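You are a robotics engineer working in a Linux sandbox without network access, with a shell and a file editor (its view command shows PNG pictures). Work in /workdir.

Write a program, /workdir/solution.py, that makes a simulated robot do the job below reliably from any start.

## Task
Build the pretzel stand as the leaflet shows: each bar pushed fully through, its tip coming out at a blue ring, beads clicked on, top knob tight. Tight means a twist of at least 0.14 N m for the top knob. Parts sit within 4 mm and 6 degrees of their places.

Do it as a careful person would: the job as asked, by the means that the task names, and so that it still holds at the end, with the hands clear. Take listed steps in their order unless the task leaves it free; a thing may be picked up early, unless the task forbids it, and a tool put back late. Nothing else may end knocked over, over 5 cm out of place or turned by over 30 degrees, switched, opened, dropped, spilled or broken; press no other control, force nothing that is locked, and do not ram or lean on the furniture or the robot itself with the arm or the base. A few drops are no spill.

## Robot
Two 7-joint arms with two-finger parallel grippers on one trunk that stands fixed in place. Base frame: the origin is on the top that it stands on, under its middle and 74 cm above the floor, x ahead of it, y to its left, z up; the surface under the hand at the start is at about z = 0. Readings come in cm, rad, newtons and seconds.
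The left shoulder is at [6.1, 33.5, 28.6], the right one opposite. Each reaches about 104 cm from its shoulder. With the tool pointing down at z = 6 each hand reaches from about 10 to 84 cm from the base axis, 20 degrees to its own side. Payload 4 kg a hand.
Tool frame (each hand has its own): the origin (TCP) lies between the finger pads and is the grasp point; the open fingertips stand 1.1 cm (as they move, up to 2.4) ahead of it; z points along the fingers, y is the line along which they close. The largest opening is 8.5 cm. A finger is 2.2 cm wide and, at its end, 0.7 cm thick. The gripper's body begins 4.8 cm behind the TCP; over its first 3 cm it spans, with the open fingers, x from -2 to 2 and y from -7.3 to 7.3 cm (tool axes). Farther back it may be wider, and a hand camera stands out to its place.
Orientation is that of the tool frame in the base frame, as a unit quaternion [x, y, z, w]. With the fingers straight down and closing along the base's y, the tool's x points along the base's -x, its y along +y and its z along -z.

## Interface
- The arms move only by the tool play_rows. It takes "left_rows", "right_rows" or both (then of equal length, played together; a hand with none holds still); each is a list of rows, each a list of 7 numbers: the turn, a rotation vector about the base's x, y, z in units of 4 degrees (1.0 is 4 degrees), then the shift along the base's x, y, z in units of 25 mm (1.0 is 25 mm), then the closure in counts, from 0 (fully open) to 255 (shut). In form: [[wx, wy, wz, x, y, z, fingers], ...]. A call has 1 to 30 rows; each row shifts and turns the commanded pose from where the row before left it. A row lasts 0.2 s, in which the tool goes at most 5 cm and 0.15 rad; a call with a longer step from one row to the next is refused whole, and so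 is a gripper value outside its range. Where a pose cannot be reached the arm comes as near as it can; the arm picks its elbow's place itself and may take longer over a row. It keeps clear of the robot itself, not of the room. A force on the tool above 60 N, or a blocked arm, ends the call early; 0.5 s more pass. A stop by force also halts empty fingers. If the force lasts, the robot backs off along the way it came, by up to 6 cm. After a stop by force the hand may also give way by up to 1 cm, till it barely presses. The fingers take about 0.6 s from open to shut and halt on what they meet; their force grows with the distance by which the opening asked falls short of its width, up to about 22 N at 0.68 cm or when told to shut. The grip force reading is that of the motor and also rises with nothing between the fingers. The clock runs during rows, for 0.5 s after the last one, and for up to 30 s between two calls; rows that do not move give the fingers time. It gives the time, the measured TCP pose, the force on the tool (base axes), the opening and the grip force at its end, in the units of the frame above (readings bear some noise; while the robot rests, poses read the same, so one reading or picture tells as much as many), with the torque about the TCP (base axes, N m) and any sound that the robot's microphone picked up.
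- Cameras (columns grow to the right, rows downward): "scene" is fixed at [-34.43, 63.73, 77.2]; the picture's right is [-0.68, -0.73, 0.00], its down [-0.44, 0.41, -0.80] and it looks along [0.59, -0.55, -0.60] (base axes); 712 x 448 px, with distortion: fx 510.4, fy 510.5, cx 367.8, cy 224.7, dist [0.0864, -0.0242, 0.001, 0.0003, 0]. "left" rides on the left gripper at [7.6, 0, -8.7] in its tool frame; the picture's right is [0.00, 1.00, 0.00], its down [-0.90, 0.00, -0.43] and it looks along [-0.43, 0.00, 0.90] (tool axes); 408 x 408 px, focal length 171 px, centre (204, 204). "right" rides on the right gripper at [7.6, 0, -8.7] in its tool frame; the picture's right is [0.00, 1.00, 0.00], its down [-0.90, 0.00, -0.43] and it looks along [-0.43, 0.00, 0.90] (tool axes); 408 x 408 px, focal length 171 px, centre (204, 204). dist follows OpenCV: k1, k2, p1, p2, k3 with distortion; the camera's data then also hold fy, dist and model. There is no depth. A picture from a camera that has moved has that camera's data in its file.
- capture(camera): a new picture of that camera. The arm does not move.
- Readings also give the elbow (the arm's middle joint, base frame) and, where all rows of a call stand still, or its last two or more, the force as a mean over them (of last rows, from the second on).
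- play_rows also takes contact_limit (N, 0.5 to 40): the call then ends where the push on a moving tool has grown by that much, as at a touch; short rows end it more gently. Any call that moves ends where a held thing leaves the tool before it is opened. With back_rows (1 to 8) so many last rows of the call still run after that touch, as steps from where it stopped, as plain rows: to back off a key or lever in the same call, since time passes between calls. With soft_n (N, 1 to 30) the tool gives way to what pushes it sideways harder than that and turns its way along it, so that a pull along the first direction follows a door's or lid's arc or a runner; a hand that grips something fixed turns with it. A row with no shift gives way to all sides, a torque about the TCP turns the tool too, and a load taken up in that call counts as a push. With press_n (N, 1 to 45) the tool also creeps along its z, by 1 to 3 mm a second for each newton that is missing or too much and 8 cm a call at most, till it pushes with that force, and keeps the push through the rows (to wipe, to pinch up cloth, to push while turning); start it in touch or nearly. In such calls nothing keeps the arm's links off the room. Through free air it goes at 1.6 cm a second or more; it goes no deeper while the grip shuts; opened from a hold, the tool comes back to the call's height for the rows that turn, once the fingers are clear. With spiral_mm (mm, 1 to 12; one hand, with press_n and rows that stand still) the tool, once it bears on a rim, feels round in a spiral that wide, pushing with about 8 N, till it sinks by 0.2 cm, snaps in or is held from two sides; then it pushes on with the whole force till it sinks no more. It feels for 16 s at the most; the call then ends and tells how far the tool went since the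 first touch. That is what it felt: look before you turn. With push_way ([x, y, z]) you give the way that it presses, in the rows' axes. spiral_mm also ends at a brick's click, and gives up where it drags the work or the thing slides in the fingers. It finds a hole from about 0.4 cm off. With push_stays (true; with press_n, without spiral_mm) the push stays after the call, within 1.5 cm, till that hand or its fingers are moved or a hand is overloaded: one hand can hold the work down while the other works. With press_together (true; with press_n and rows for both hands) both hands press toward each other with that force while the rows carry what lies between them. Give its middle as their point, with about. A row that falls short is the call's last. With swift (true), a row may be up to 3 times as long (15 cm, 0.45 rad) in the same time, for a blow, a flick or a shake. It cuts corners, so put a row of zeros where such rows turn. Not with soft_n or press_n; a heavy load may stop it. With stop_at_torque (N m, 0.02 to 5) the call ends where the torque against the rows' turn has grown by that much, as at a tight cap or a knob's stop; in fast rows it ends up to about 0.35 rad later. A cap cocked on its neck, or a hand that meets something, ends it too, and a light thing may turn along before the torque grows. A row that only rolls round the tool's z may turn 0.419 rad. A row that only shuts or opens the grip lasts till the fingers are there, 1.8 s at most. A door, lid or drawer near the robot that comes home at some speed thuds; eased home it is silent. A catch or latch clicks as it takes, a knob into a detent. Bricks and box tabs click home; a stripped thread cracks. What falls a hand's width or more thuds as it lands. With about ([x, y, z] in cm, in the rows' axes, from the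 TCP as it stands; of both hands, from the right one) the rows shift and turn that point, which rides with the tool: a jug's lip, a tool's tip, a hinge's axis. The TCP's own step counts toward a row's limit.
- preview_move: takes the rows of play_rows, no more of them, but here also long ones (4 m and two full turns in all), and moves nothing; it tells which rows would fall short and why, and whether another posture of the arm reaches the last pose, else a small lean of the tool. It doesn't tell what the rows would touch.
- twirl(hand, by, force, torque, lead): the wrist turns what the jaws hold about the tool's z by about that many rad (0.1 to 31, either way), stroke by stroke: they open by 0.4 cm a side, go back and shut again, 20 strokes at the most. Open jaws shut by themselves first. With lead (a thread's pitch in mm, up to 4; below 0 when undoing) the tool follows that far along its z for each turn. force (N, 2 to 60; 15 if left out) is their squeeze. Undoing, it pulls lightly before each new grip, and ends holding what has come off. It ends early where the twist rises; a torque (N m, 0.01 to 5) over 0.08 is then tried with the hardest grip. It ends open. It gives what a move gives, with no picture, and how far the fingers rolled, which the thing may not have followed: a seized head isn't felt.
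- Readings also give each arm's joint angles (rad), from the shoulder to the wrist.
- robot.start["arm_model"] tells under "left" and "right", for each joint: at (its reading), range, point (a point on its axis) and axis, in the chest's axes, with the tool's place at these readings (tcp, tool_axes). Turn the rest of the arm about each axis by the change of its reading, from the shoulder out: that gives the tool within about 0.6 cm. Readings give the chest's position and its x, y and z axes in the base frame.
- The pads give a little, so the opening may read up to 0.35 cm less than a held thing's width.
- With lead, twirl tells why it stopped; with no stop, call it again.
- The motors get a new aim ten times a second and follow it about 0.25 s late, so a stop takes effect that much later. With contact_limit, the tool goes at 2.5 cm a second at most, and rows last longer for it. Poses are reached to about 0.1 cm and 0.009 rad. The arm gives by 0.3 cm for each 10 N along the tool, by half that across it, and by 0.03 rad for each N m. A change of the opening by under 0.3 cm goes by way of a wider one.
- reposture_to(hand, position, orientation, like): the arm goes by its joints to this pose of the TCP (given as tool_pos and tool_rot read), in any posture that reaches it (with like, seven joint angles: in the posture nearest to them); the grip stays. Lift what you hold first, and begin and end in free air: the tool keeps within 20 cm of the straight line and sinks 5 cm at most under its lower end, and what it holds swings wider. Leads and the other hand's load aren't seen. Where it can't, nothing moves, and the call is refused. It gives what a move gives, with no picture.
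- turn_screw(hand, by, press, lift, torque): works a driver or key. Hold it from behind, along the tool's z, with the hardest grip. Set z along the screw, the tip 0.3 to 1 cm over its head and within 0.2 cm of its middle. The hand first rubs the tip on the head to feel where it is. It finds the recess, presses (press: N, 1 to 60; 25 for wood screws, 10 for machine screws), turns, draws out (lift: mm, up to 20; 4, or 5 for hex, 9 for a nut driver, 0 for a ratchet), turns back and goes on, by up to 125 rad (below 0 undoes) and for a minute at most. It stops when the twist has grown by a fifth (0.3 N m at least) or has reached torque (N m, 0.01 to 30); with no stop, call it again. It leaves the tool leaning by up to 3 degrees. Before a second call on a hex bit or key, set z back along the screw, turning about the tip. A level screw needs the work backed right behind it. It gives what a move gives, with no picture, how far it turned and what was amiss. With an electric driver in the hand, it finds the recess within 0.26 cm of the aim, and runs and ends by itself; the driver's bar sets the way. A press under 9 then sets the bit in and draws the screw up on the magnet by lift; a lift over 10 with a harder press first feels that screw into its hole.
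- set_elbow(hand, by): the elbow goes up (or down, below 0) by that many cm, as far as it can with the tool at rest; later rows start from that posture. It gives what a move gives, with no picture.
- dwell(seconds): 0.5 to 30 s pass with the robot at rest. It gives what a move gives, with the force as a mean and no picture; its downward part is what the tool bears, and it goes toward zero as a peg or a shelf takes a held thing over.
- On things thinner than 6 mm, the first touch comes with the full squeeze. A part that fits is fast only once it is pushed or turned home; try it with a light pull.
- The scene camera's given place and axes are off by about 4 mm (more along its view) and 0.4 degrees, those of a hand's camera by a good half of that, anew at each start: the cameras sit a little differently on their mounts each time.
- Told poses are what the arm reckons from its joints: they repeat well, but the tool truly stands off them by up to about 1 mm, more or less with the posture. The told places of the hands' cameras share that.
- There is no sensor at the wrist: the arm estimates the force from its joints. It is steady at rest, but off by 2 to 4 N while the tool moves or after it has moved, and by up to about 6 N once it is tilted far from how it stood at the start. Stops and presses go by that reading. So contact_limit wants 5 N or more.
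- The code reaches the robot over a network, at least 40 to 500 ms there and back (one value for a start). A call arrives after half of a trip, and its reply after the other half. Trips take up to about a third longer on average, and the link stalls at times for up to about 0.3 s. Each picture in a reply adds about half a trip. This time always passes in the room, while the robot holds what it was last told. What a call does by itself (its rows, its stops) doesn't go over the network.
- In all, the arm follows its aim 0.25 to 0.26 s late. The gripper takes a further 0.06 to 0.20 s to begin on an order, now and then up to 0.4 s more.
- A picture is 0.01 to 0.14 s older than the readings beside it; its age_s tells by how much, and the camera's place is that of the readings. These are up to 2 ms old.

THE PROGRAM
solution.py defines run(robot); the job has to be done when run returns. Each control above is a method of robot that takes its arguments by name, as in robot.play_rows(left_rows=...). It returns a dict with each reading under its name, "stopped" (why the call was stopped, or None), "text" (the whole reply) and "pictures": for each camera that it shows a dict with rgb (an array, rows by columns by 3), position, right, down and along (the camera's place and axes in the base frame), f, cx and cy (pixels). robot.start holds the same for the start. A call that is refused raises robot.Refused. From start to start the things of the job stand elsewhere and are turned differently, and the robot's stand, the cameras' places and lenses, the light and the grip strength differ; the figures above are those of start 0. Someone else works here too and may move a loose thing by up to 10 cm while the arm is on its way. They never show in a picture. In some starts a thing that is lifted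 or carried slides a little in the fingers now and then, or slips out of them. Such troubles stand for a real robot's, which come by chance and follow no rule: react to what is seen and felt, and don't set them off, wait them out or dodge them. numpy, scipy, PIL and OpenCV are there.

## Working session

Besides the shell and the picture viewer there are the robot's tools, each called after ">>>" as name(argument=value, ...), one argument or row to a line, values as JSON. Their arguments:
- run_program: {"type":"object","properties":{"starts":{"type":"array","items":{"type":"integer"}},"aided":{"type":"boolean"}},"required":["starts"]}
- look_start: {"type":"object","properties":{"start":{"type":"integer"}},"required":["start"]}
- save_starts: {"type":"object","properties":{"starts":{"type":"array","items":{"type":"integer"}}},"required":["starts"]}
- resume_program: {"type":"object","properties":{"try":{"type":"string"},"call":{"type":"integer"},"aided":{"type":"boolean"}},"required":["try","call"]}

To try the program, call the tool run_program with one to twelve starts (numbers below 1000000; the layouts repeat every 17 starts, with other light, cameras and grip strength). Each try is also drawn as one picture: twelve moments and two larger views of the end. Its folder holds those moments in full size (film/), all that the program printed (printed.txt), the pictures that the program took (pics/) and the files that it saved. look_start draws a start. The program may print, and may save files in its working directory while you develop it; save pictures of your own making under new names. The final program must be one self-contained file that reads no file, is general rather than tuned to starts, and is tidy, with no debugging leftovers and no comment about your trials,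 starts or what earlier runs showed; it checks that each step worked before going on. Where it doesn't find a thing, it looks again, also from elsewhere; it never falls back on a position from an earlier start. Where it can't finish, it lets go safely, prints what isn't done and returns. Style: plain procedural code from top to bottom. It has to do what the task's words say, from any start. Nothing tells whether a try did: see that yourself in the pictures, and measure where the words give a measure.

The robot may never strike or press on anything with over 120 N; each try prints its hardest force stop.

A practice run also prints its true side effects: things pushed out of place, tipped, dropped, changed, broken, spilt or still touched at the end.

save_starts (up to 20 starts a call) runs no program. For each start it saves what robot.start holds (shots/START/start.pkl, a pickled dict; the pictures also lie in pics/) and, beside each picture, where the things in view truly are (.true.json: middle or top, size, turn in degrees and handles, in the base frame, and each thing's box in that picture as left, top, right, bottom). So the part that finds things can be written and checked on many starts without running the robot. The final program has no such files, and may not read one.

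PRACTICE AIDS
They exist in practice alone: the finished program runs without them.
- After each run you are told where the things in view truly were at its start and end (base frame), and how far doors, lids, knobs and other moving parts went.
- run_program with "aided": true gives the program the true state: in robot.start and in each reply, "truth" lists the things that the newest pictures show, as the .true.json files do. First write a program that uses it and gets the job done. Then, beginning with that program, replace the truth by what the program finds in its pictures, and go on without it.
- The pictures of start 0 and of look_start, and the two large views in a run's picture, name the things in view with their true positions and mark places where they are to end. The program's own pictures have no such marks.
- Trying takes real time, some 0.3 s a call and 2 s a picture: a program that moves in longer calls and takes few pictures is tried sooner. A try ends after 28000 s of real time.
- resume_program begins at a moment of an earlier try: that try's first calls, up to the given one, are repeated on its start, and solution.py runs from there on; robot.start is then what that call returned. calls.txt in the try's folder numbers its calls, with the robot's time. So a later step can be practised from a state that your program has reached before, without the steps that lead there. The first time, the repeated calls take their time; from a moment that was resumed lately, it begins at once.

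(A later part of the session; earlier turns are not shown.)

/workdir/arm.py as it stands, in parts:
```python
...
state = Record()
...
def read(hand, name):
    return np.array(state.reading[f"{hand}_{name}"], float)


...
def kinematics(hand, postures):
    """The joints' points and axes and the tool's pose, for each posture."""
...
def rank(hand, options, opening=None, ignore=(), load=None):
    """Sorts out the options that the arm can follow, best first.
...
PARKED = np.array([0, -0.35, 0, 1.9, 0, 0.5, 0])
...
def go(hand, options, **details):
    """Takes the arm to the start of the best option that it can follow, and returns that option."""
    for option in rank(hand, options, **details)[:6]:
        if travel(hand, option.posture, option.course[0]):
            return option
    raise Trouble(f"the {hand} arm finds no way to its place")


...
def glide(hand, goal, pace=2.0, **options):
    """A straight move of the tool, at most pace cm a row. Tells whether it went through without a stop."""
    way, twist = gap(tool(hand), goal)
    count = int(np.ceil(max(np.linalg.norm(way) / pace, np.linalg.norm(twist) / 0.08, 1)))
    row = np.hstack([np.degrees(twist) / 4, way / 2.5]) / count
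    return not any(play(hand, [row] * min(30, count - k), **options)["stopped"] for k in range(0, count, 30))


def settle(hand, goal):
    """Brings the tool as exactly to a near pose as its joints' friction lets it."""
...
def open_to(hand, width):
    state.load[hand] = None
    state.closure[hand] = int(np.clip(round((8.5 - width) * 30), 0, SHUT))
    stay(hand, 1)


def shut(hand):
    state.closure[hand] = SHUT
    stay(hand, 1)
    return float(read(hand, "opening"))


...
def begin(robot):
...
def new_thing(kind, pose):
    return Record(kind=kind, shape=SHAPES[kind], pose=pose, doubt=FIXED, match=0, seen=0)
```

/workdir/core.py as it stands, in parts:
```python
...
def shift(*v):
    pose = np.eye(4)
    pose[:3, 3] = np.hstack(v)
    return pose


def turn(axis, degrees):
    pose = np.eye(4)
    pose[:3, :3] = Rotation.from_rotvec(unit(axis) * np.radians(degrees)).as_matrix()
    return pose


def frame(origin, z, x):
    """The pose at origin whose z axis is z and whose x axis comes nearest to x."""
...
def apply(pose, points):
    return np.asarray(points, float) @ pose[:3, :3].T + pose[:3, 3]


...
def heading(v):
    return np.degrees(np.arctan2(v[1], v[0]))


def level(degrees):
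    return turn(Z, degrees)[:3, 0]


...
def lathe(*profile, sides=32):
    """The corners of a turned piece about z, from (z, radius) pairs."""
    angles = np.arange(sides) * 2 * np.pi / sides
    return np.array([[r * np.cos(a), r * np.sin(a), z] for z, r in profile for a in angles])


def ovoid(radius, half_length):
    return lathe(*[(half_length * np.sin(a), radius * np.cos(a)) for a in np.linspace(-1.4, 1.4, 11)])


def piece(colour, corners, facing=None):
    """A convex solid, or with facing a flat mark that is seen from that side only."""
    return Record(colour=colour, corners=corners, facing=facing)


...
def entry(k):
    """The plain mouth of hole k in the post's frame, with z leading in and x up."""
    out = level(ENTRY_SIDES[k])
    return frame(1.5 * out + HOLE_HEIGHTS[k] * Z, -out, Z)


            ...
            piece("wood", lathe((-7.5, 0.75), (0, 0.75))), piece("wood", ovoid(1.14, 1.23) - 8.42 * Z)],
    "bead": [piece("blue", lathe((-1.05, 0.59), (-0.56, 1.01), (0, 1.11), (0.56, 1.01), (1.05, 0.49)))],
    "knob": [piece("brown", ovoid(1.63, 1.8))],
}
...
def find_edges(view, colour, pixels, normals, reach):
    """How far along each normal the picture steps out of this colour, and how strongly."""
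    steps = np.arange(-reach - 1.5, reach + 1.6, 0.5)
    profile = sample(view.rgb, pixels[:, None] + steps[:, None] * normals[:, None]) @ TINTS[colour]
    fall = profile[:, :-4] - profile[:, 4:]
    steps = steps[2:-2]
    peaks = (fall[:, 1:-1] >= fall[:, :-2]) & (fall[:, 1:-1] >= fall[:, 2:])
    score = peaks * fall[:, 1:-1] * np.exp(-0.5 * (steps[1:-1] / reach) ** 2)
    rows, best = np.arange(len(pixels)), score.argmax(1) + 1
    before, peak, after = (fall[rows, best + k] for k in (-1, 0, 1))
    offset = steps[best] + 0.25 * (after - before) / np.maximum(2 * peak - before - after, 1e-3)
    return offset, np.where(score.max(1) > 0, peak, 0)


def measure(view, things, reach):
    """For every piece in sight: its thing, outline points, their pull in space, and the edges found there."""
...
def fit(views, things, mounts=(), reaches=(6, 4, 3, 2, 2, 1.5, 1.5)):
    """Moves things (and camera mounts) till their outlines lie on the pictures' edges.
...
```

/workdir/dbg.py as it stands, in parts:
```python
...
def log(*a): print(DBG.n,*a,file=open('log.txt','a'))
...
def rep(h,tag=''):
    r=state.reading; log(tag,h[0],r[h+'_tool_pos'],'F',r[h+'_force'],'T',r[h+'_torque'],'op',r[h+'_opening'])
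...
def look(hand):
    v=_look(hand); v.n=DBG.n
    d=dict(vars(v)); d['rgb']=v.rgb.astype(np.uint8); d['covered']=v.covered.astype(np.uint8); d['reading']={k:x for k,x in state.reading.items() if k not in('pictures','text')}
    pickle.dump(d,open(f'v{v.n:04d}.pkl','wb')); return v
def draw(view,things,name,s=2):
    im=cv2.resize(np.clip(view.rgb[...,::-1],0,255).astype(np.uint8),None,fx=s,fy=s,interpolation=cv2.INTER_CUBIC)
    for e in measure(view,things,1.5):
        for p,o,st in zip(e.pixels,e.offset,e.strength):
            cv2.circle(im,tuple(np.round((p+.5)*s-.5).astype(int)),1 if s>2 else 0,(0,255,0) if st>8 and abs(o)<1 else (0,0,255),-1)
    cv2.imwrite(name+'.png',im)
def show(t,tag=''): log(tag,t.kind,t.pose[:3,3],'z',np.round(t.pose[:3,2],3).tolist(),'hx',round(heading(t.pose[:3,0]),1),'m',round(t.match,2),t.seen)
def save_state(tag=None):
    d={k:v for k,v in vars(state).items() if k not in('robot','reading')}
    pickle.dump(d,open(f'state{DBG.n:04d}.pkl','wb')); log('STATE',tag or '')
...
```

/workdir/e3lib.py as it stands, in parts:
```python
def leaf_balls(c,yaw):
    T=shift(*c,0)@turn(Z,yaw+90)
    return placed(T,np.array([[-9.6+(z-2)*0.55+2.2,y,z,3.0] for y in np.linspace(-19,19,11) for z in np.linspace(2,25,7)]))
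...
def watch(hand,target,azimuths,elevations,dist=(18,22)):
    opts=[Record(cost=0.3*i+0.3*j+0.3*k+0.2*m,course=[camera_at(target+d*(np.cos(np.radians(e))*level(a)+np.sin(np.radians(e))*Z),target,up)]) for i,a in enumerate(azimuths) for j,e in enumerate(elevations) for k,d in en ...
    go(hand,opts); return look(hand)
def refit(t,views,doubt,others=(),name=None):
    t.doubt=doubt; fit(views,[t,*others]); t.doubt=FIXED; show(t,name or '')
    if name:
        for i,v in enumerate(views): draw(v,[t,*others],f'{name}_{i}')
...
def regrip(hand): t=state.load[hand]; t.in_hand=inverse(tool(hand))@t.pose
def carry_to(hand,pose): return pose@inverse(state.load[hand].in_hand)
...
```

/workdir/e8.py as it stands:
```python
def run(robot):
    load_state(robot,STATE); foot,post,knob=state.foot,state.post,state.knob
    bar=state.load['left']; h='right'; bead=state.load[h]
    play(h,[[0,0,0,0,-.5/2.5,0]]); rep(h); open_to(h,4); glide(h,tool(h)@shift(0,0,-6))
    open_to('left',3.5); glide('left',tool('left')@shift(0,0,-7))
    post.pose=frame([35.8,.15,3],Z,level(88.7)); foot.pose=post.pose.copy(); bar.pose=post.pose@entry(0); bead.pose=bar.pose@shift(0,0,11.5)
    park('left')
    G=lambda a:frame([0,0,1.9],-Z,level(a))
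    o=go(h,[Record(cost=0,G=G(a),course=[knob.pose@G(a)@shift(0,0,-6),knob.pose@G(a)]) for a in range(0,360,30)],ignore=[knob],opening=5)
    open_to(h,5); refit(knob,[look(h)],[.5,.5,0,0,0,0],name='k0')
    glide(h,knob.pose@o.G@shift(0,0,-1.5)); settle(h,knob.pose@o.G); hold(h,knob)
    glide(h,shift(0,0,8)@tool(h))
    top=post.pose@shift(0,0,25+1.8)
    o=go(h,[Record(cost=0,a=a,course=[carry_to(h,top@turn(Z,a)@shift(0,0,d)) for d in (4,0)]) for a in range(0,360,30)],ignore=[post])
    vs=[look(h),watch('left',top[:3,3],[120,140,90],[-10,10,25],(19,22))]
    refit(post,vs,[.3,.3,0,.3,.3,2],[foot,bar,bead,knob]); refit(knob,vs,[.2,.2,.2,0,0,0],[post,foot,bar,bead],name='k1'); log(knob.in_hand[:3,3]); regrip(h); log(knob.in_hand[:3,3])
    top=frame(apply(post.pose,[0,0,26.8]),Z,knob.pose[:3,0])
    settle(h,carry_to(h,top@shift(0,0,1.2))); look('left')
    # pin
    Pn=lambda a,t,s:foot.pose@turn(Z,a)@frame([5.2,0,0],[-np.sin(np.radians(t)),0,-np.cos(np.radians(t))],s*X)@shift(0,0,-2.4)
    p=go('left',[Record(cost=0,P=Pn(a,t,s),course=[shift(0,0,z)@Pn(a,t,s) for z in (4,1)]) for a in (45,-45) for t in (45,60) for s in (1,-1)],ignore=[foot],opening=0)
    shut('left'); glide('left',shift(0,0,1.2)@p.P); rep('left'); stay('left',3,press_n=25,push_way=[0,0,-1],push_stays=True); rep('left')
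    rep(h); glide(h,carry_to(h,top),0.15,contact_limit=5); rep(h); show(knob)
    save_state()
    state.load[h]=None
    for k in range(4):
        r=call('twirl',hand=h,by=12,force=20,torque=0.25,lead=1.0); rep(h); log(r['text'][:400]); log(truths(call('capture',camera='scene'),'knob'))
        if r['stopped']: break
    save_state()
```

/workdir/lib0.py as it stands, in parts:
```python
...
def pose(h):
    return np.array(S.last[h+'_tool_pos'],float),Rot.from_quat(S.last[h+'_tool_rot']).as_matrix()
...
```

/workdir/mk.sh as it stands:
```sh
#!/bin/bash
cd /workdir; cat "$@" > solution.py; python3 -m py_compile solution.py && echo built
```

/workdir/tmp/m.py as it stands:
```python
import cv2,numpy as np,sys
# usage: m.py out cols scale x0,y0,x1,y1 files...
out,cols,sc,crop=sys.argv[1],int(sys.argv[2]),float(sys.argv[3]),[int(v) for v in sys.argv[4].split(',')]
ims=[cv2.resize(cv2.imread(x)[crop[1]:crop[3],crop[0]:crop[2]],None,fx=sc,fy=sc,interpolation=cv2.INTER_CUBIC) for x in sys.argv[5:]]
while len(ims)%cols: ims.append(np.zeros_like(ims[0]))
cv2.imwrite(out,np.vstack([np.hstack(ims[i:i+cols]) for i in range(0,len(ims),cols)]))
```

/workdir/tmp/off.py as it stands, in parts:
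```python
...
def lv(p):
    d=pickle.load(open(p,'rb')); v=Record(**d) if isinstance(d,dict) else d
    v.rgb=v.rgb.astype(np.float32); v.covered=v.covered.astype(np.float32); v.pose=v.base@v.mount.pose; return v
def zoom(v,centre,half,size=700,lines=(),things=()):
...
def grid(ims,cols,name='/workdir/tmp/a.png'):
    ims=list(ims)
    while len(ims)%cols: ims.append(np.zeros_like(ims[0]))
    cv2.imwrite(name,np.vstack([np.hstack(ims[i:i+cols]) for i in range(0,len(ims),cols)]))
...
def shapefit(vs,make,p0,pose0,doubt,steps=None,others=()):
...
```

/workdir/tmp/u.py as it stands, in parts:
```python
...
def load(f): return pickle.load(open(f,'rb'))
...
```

View /workdir/tmp/a.png

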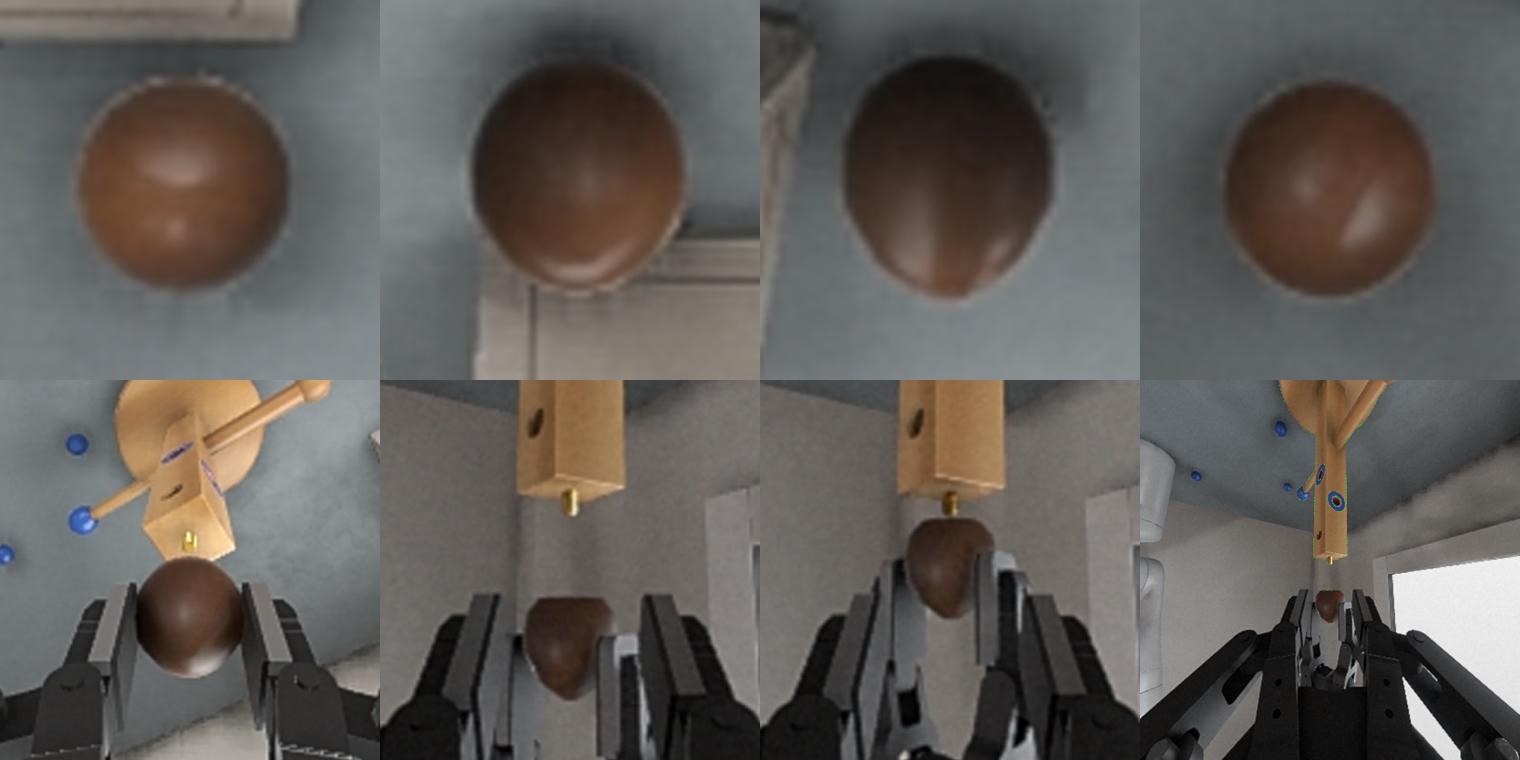

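```bash
cd /workdir && cat > tmp/t.py <<'E'
exec(open('/workdir/tmp/off.py').read())
vs=[lv(f'runs/022_start0/v{n:04d}.pkl') for n in (203,209,214)]
mk=lambda p:[piece('brown',lathe((-1.8,p[0]),(-1.4,p[1]),(-.8,p[2]),(-.1,p[3]),(.6,p[4]),(1.3,p[5]),(1.8,p[6])))]
t=shapefit(vs,mk,np.array([1.25,1.55,1.72,1.65,1.35,.85,.2]),shift(43.9,17.6,1.8),[.5,.5,0,0,0,0])
ims=[zoom(v,t.pose[:3,3],3,380,things=[t]) for v in vs]
v=lv('runs/023_start0/v0200.pkl'); v.covered[:]=0; k=Record(shape=t.shape,pose=shift(35.9,0,31),doubt=[.2,.2,.2,0,0,0]); fit([v],[k]); print(k.pose[:3,3]); ims.append(zoom(v,k.pose[:3,3],3,380,things=[k]))
for f in ('023_start0/v0184','021_start0/v0191'):
    v=lv(f'runs/{f}.pkl'); k=Record(shape=t.shape,pose=shift(35.6,-31.7,1.8),doubt=[.5,.5,0,0,0,0]); fit([v],[k]); print(k.pose[:3,3],k.match)
vs=[lv(f) for f in sorted(glob.glob('runs/020_start0/v*.pkl'))[:3]]
mk=lambda p:[piece('blue',lathe((-1.05,p[0]),(p[5],p[1]),(p[6],p[2]),(p[7],p[3]),(1.05,p[4])))]
best=None
for a in range(0,360,30):
    b=Record(shape=mk([.72,1.05,1.13,.95,.5,-.6,0,.6]),pose=frame([36.7,-26.1,1.1],level(a)-.15*Z,Z),doubt=[.3,.3,.3,20,20,0]); fit(vs,[b],reaches=(3,2,2,1.5,1.5,1))
    o=np.hstack([e.offset for v in vs for e in measure(v,[b],2)]); print(a,round(heading(b.pose[:3,2])),b.pose[2,2].round(2),np.sqrt(np.mean(o**2)).round(3))
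    if best is None or np.mean(o**2)<best[0]: best=(np.mean(o**2),b)
t=shapefit(vs,mk,np.array([.72,1.05,1.13,.95,.5,-.6,0,.6]),best[1].pose,[.3,.3,.3,10,10,0]); print(t.pose[:3,2])
ims+=[zoom(v,t.pose[:3,3],2,380,things=[t]) for v in vs]
grid(ims,4)
E
python3 tmp/t.py
```

```text
[1.22 1.53 1.69 1.65 1.45 0.95 0.2 ] pose [43.96 17.72  1.8 ] 0.0 cost 0.413 from 0.942 med 0.12 match 0.87
[35.95 -0.   30.98]
[ 35.68 -31.67   1.8 ] 1.0
[ 35.68 -31.62   1.8 ] 0.9852941176470589
0 9 -0.01 132.034
30 26 -0.33 171.575
60 58 -0.27 108.986
90 89 -0.39 0.746
120 113 -0.4 1.532
150 170 -0.11 155.392
180 180 -0.04 0.505
210 -168 -0.11 0.665
240 -122 -0.13 177.056
270 -96 -0.14 0.762
300 -60 -0.22 0.857
330 -28 -0.16 175.399
[ 0.75  1.05  1.11  0.96  0.42 -0.53  0.06  0.6 ] pose [ 36.67 -26.02   1.16] -178.7 cost 0.591 from 0.759 med 0.17 match 0.96
[-1.    0.01 -0.08]
```

View /workdir/tmp/a.png

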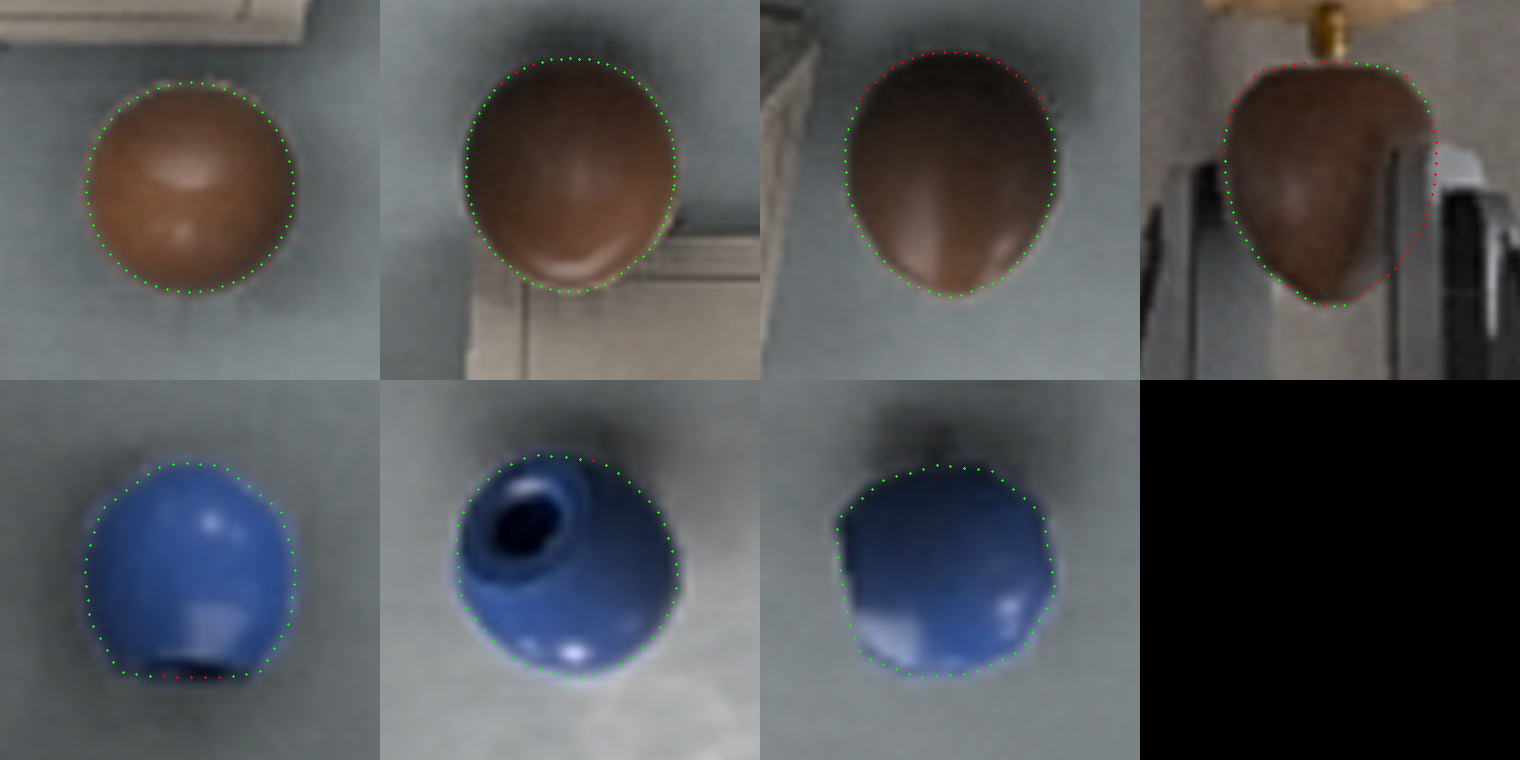

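```bash
cd /workdir && python3 - <<'E'
s=open('core.py').read()
s=s.replace('''lathe((-1.05, 0.59), (-0.56, 1.01), (0, 1.11), (0.56, 1.01), (1.05, 0.49)))],''','''lathe((-1.05, 0.73), (-0.53, 1.05), (0.03, 1.12), (0.6, 0.96), (1.05, 0.45))),
             piece("dark", lathe((-0.9, 0.37)), -Z)],''')
s=s.replace('''piece("brown", ovoid(1.63, 1.8))],''','''piece("brown", lathe((-1.8, 1.22), (-1.4, 1.53), (-0.8, 1.69), (-0.1, 1.65), (0.6, 1.45), (1.3, 0.95), (1.8, 0.2)))],''')
s=s.replace("offset = steps[best] + 0.25 * (after - before) / np.maximum(2 * peak - before - after, 1e-3)","offset = steps[best] + np.clip(0.25 * (after - before) / np.maximum(2 * peak - before - after, 1e-3), -0.5, 0.5)")
open('core.py','w').write(s)
E
cat >> tmp/off.py <<'E'
def offline(start=0):
    st=pickle.load(open(f'/workdir/shots/{start}/start.pkl','rb'))
    begin(Record(start=st)); state.reading=dict(st); return st
def setq(hand,q,opening=None):
    q=np.array(q,float); T=kinematics(hand,q[None])[2][0]; r=state.reading
    r[hand+'_joint angles']=q; r[hand+'_tool_pos']=T[:3,3]; r[hand+'_tool_rot']=Rotation.from_matrix(T[:3,:3]).as_quat()
    if opening is not None: r[hand+'_opening']=opening
def full_stand(x,y,h,n=4):
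    P=frame([x,y,3],Z,level(h)); th=[new_thing('foot',P),new_thing('post',P)]
    for k in range(n): th+=[new_thing('bar',P@entry(k)),new_thing('bead',P@entry(k)@shift(0,0,11.5))]
    return th
E
cat > tmp/t.py <<'E'
exec(open('/workdir/tmp/off.py').read()); exec(open('e3lib.py').read())
offline(); state.things=full_stand(36,0,0); foot=state.things[0]; state.scenery=leaf_balls((56.2,36.7),-91)
setq('right',[0.84, 0.33, 0.0, 1.39, -0.0, 1.43, 1.76],3.3); setq('left',PARKED,0)
Pn=lambda a,t,s,r:foot.pose@turn(Z,a)@frame([r,0,0],[-np.sin(np.radians(t)),0,-np.cos(np.radians(t))],s)@shift(0,0,-2.4)
for r in (5.0,5.8):
 for t in (30,45,60):
  for sn,s in (('up',-X),('dn',X),('side',Y),('side-',-Y)):
    ok=[]
    for a in (45,135,90,-45):
        o=rank('left',[Record(cost=0,course=[shift(0,0,z)@Pn(a,t,s,r)@shift(0,0,-b) for z,b in ((2,3),(0,0))])],ignore=[foot],opening=0)
        if o: ok.append((a,len(o)))
    print(r,t,sn,ok)
bar=state.things[-2]
for t in (90,70):
  for rl in (0,90,180,270):
    G=bar.pose@turn(Z,rl)@frame([0,0,-8.4],[-np.cos(np.radians(t)),0,np.sin(np.radians(t))],X)@shift(0,0,-1)
    print('ball',t,rl,len(rank('left',[Record(cost=0,course=[G@shift(0,0,-5),G])],ignore=[bar],opening=4)))
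E
python3 tmp/t.py
```

```text
5.0 30 up [(45, 8)]
5.0 30 dn [(45, 8)]
5.0 30 side [(45, 7)]
5.0 30 side- [(45, 8)]
5.0 45 up []
5.0 45 dn []
5.0 45 side []
5.0 45 side- []
5.0 60 up []
5.0 60 dn [(90, 5)]
5.0 60 side [(90, 10)]
5.0 60 side- [(90, 10)]
5.8 30 up [(45, 8)]
5.8 30 dn [(45, 8)]
5.8 30 side [(45, 7)]
5.8 30 side- [(45, 8)]
5.8 45 up []
5.8 45 dn []
5.8 45 side []
5.8 45 side- []
5.8 60 up []
5.8 60 dn [(90, 6)]
5.8 60 side [(90, 10)]
5.8 60 side- [(90, 10)]
ball 90 0 6
ball 90 90 9
ball 90 180 6
ball 90 270 9
ball 70 0 11
ball 70 90 0
ball 70 180 3
ball 70 270 7
```

```bash
cd /workdir && python3 - <<'E'
s=open('e8.py').read()
a=s.index("    vs=[look(h),watch("); b=s.index("    save_state()\n    state.load[h]=None")
s=s[:a]+"""    Gb=lambda r:bar.pose@turn(Z,r)@shift(0,0,-9.4)
    p=go('left',[Record(cost=abs(r)/90,P=Gb(r),course=[Gb(r)@shift(0,0,-5),Gb(r)]) for r in (0,180)],ignore=[bar],opening=4)
    open_to('left',4); glide('left',p.P@shift(0,0,-1)); settle('left',p.P); shut('left'); rep('left')
    vs=[look(h),look('left')]
    refit(post,vs,[.3,.3,0,.3,.3,2],[foot,bar,bead,knob]); refit(knob,vs,[.2,.2,.2,0,0,0],[post,foot,bar,bead],name='k1'); log(knob.in_hand[:3,3]); regrip(h); log(knob.in_hand[:3,3])
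    top=frame(apply(post.pose,[0,0,26.8]),Z,knob.pose[:3,0])
    settle(h,carry_to(h,top@shift(0,0,1.2))); look('left')
    rep(h); glide(h,carry_to(h,top),0.15,contact_limit=5); rep(h); show(knob)
"""+s[b:]
s=s.replace("G=lambda a:frame([0,0,1.9],-Z,level(a))","G=lambda a:frame([0,0,.9],-Z,level(a))")
s=s.replace("rep(h); log(r['text'][:400]);","rep(h); rep('left'); log(r['text'][:300]); draw(look('left'),[],f't{k}');")
open('e8.py','w').write(s)
E
./mk.sh core.py arm.py dbg.py e3lib.py state_.py e8.py
```

```text
built
```

>>> resume_program(
  try="runs/020_start0",
  call=173,
  aided=true,
)

```text
start 0: the program ran to its end; ended at 540 s after 49 calls; force stops 0; side effects: ps bar4 is still touched; picture: runs/024_start0/film.png
truly, at the start (base frame, cm): round foot middle [17.7, -1.7, 1.5], turned -162.0 degrees; square post middle [47.1, -15.6, 1.5], turned -71.0 degrees; hanging bar middle [20.7, 25.3, 2.0], turned -177.0 degrees; hanging bar middle [25.7, 25.5, 2.0], turned 3.0 degrees; hanging bar middle [30.9, 25.8, 2.0], turned 3.0 degrees; hanging bar middle [36.1, 26.0, 2.0], turned 3.0 degrees; end bead middle [31.1, -10.7, 1.1], turned 108.0 degrees; end bead middle [20.5, -30.7, 1.1], turned 48.0 degrees; end bead middle [12.7, -24.9, 1.1], turned 81.0 degrees; end bead middle [14.6, -34.6, 1.1], turned -177.0 degrees; top knob middle [35.6, -31.7, 1.8], turned -75.0 degrees; leaflet middle [56.2, 36.7, 13.3], turned -91.0 degrees; bar rest middle [28.4, 26.1, 1.0], turned -87.0 degrees
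truly, at the end (base frame, cm): round foot middle [35.4, 0.1, 1.5], turned -94.0 degrees; square post middle [35.4, 0.1, 14.9], turned -93.0 degrees; hanging bar middle [20.7, 25.2, 2.0], turned -177.0 degrees; hanging bar middle [25.7, 25.5, 2.0], turned 3.0 degrees; hanging bar middle [30.9, 25.8, 2.0], turned 3.0 degrees; hanging bar middle [35.5, 0.7, 13.5], turned -6.0 degrees; end bead middle [31.1, -10.7, 1.1], turned 108.0 degrees; end bead middle [36.7, -26.1, 1.1], turned -79.0 degrees; end bead middle [35.0, -9.9, 13.5], turned 177.0 degrees; end bead middle [14.6, -34.6, 1.1], turned -177.0 degrees; top knob middle [35.4, 0.1, 29.8], turned -18.0 degrees; bar rest middle [28.3, 26.1, 1.0], turned -87.0 degrees; leaflet middle [56.2, 36.7, 13.3], turned -91.0 degrees
```

```bash
cd /workdir && cut -c1-600 runs/024_start0/log.txt;  python3 tmp/m.py tmp/a.png 3 0.9 130,0,686,600 runs/024_start0/{k1*,t0}.png
```

```text
174  r [35.72, -10.28, 14.09] F [-0.8, -3.3, 2.3] T [-0.47, -0.35, -0.02] op 2.21
184 k0 knob [ 35.7  -31.67   1.8 ] z [-0.0, 0.0, 1.0] hx -0.0 m 0.99 72
188 grip knob r [35.69, -31.69, 2.69] F [-1.3, -1.3, 2.6] T [0.16, -0.18, 0.07] op 3.36
205  l [36.02, 11.09, 13.43] F [-3.4, 2.1, -0.5] T [0.12, -0.05, 0.71] op 2.24
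207  post [35.81  0.09  3.  ] z [-0.004, 0.002, 1.0] hx 89.2 m 0.96 432
207 k1 knob [35.74  0.12 33.74] z [0.0, -0.003, 1.0] hx 58.7 m 0.63 70
207 [0.01 0.02 0.89]
207 [ 0.08 -0.    0.96]
209  r [35.84, 0.14, 31.96] F [-0.6, 0.9, 1.8] T [-0.15, -0.14, 0.09] op 3.36
210   ! play_rows right {'stopped': "stopped in row 6 (right hand): the force on the tool changed by as much as was asked; the commanded pose now lies on the row's line, as far along as the tool got", 'stopped in row 6 (right hand)': "the force on the tool changed by as much as was asked; the commanded pose now lies on the row's line, as far along as the tool got"}
210  r [35.76, 0.15, 31.59] F [0.0, 0.9, 2.4] T [0.0, -0.16, 0.04] op 3.36
210  knob [35.68  0.16 30.63] z [-0.0, -0.005, 1.0] hx 58.7 m 0.63 70
210 STATE 
211   ! twirl right {'fingers rolled': 12.008, 'strokes': 5}
211  r [35.67, 0.15, 31.45] F [-1.0, -1.8, 3.2] T [0.34, -0.12, 0.0] op 5.07
211  l [36.02, 11.09, 13.43] F [-2.4, 2.8, 0.4] T [0.18, -0.07, 0.49] op 2.24
211 t: 403.6
left_tool_pos: [36.02, 11.09, 13.43]
left_tool_rot: [0.495, -0.505, 0.495, 0.505]
left_force: [-2.4, 2.8, 0.4]
left_mean force: [-2.45, 2.79, 0.53]
left_torque: [0.18, -0.07, 0.49]
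left_opening: 2.24
left_grip_force: 21.8
left_joint angles: [-0.375, 1.203, -0.106, 2.171, 1.902, -1.4, 0.185]
213 [{'name': 'top knob', 'centre': [35.8, 0.1, 30.2], 'size': [3.5, 3.5, 3.6], 'yaw': 17.0, 'tilt': 0, 'foot_top_z': [28.4, 32.0]}]
214   ! twirl right {'fingers rolled': 12.008, 'strokes': 5}
214  r [35.72, 0.08, 31.31] F [0.4, -1.4, 1.1] T [0.25, -0.08, 0.0] op 5.07
214  l [36.02, 11.09, 13.43] F [-2.4, 1.7, 1.7] T [0.32, -0.03, 0.76] op 2.24
214 t: 453.7
left_tool_pos: [36.02, 11.09, 13.43]
left_tool_rot: [-0.495, 0.505, -0.495, -0.505]
left_force: [-2.4, 1.7, 1.7]
left_mean force: [-2.22, 1.78, 1.41]
left_torque: [0.32, -0.03, 0.76]
left_opening: 2.24
left_grip_force: 21.5
left_joint angles: [-0.375, 1.203, -0.108, 2.171, 1.902, -1.4, 0.18
216 [{'name': 'top knob', 'centre': [35.7, 0.1, 30.0], 'size': [3.5, 3.5, 3.6], 'yaw': 50.0, 'tilt': 0, 'foot_top_z': [28.2, 31.8]}]
217   ! twirl right {'fingers rolled': 12.008, 'strokes': 5}
217  r [35.7, 0.09, 31.2] F [-2.0, 1.1, 1.2] T [-0.11, -0.36, 0.06] op 5.07
217  l [36.02, 11.09, 13.43] F [-3.9, 1.0, 0.0] T [0.16, -0.01, 0.74] op 2.24
217 t: 513.6
left_tool_pos: [36.02, 11.09, 13.43]
left_tool_rot: [-0.495, 0.505, -0.495, -0.505]
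left_force: [-3.9, 1.0, 0.0]
left_mean force: [-3.98, 0.96, -0.04]
left_torque: [0.16, -0.01, 0.74]
left_opening: 2.24
left_grip_force: 22.1
left_joint angles: [-0.377, 1.203, -0.108, 2.171, 1.902, -1.398, 0
219 [{'name': 'top knob', 'centre': [35.8, 0.0, 29.8], 'size': [3.5, 3.5, 3.6], 'yaw': 83.0, 'tilt': 0, 'foot_top_z': [28.0, 31.6]}]
220   ! twirl right {'stopped': 'the twist at the wrist rose to the torque asked for', 'fingers rolled': 1.658, 'strokes': 3}
220  r [35.71, 0.07, 31.15] F [-1.6, 1.0, 0.3] T [-0.07, -0.26, 0.06] op 5.04
220  l [36.01, 11.09, 13.43] F [-3.6, 2.0, 0.8] T [0.12, -0.05, 0.73] op 2.24
220 t: 539.6
left_tool_pos: [36.01, 11.09, 13.43]
left_tool_rot: [-0.494, 0.506, -0.494, -0.506]
left_force: [-3.6, 2.0, 0.8]
left_mean force: [-3.74, 1.61, 0.59]
left_torque: [0.12, -0.05, 0.73]
left_opening: 2.24
left_grip_force: 21.2
left_joint angles: [-0.375, 1.203, -0.108, 2.171, 1.902, -1.398, 0.
222 [{'name': 'top knob', 'centre': [35.4, 0.1, 29.8], 'size': [3.5, 3.5, 3.6], 'yaw': -18.0, 'tilt': 0, 'foot_top_z': [28.0, 31.6]}]
222 STATE 
```

```bash
cd /workdir && cat tmp/c.py | head -50; cat runs/006_start0/solution.py | tail -30
```

```text
import sys,pickle,glob; sys.path.insert(0,'.')
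from core import *
np.set_printoptions(precision=3,suppress=True,linewidth=200)
MOUNT=frame([7.6,0,-8.7],[-0.43,0,0.9028],Y)
def tool(r,h):
    T=shift(r[h+'_tool_pos']); T[:3,:3]=Rotation.from_quat(r[h+'_tool_rot']).as_matrix(); return T
def cam(p):
    return frame(p['position'],p['along'],p['right'])
def draw(view,things,s=3):
    im=cv2.resize(np.clip(view.rgb[...,::-1],0,255).astype(np.uint8),None,fx=s,fy=s,interpolation=cv2.INTER_CUBIC)
    for e in measure(view,things,1.5):
        for p,o,st in zip(e.pixels,e.offset,e.strength):
            cv2.circle(im,tuple(np.round((p+.5)*s-.5).astype(int)),1 if s>2 else 0,(0,255,0) if st>8 and abs(o)<1 else (0,0,255),-1)
    return im
if __name__=='__main__':
  for st in (0,3,9):
    s=pickle.load(open(f'runs/006_start{st}/start.pkl','rb')); t=[t for t in s['truth'] if t['name']=='square post'][0]
    for h in HANDS:
        D=[pickle.load(open(f,'rb')) for f in sorted(glob.glob(f'runs/006_start{st}/{h}??.pkl'))]
        if 0:
          for p,r in D[:12:2]:
            d,w=gap(tool(r,h)@MOUNT,cam(p)); print('  told cam - tool*mount',d,np.degrees(w))
        for mode in ("tool",):
            m=Record(pose=np.eye(4),doubt=[.3,.3,.3,.3,.3,.3])
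            cov=np.zeros((408,408),np.float32); cov[228:]=1
            V=[Record(rgb=p['rgb'].astype(np.float32),base=cam(p) if mode=='cam' else tool(r,h)@MOUNT,mount=m,centre=np.array([203.5,203.5]),focal=p['f'],covered=cov) for p,r in D]
            a=level(t['yaw']); P=frame(np.array(t['centre'])-a*11.85,a,Z)
            post=Record(shape=SHAPES['post'],pose=P,doubt=[0,1,1,3,0,0])
            fit(V[:8],[post],[m],reaches=(8,8,6,4,3,2,2,1.5,1.5,1.5))
            res=[]
            for v in V:
                v.pose=v.base@m.pose
                o=np.hstack([e.offset[e.strength>15] for e in measure(v,[post],2)]); res.append(np.median(abs(o)))
            print(st,h,mode,m.pose[:3,3],np.degrees(Rotation.from_matrix(m.pose[:3,:3]).as_rotvec()),'post',apply(post.pose,[0,0,11.85]),round(heading(post.pose[:3,2]),2),round(post.match,2),np.round(res,2))
        if st==3 and h=='right': cv2.imwrite('tmp/a.png',np.hstack([draw(V[1],[post],3)[:700],draw(V[2],[post],3)[:700,:600]]))
def init2(start):
    S.model=start['arm_model']; S.chest=np.array(start['chest position'])
def repo(h,p,R,like=None):
    kw={} if like is None else {'like':[float(v) for v in like]}
    return call('reposture_to',hand=h,position=[float(v) for v in p],orientation=[float(v) for v in Rot.from_matrix(R).as_quat()],**kw)
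def rep(h,tag=''):
    r=S.last; print(tag,r['t'],r[h+'_tool_pos'],np.round(r[h+'_joint angles'],2).tolist(),'F',r[h+'_force'],'T',r[h+'_torque'],'op',r[h+'_opening'],r[h+'_grip_force'],r['stopped'],{k:v for k,v in r.items() if not k.startswith(('left','right','chest','t','pictures','stopped'))})
def snap2(h,name):
    r=call('capture',camera=h); p=r['pictures'][h]
    pickle.dump((p,{k:v for k,v in S.last.items() if k!='pictures'}),open(name+'.pkl','wb'))
def run(robot):
    init(robot); init2(robot.start)
    th=[t for t in robot.start['truth'] if t['name']=='square post'] if isinstance(robot.start['truth'],list) else None
    c=np.array(th[0]['centre']); c[2]=3
    pickle.dump(robot.start,open('start.pkl','wb'))
    for h,o in (('right','left'),('left','right')):
        sg=1 if o=='left' else -1
        p=np.array([36,sg*36,42.]); R=down(180); q,e=ik(o,p,R,[0,.5,0,1.6,0,1,0]); repo(o,p,R,q)
        k=0
        for z in (8,22):
            p=np.array([c[0],c[1],z]); q,e=ik(h,p,down(180),[0,.5,0,1.6,0,1,0])
            for j7 in ((-2.2,-0.8,0.8,2.2) if z==8 else (2.2,0.8,-0.8,-2.2)):
                q[6]=j7; P,A,t,R=chain(h,q)
                repo(h,t,R,q); rep(h); snap2(h,f'{h}{k:02d}'); k+=1
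        for yaw,tilt in ((180,20),(180,-30),(90,40),(270,40)):
            R=down(yaw,tilt); p=c-R[:,2]*10
            q,e=ik(h,p,R,S.last[h+'_joint angles'])
            try: repo(h,p,R,q); rep(h,'repo'); snap2(h,f'{h}{k:02d}')
            except robot.Refused as e: print(e)
            k+=1
```

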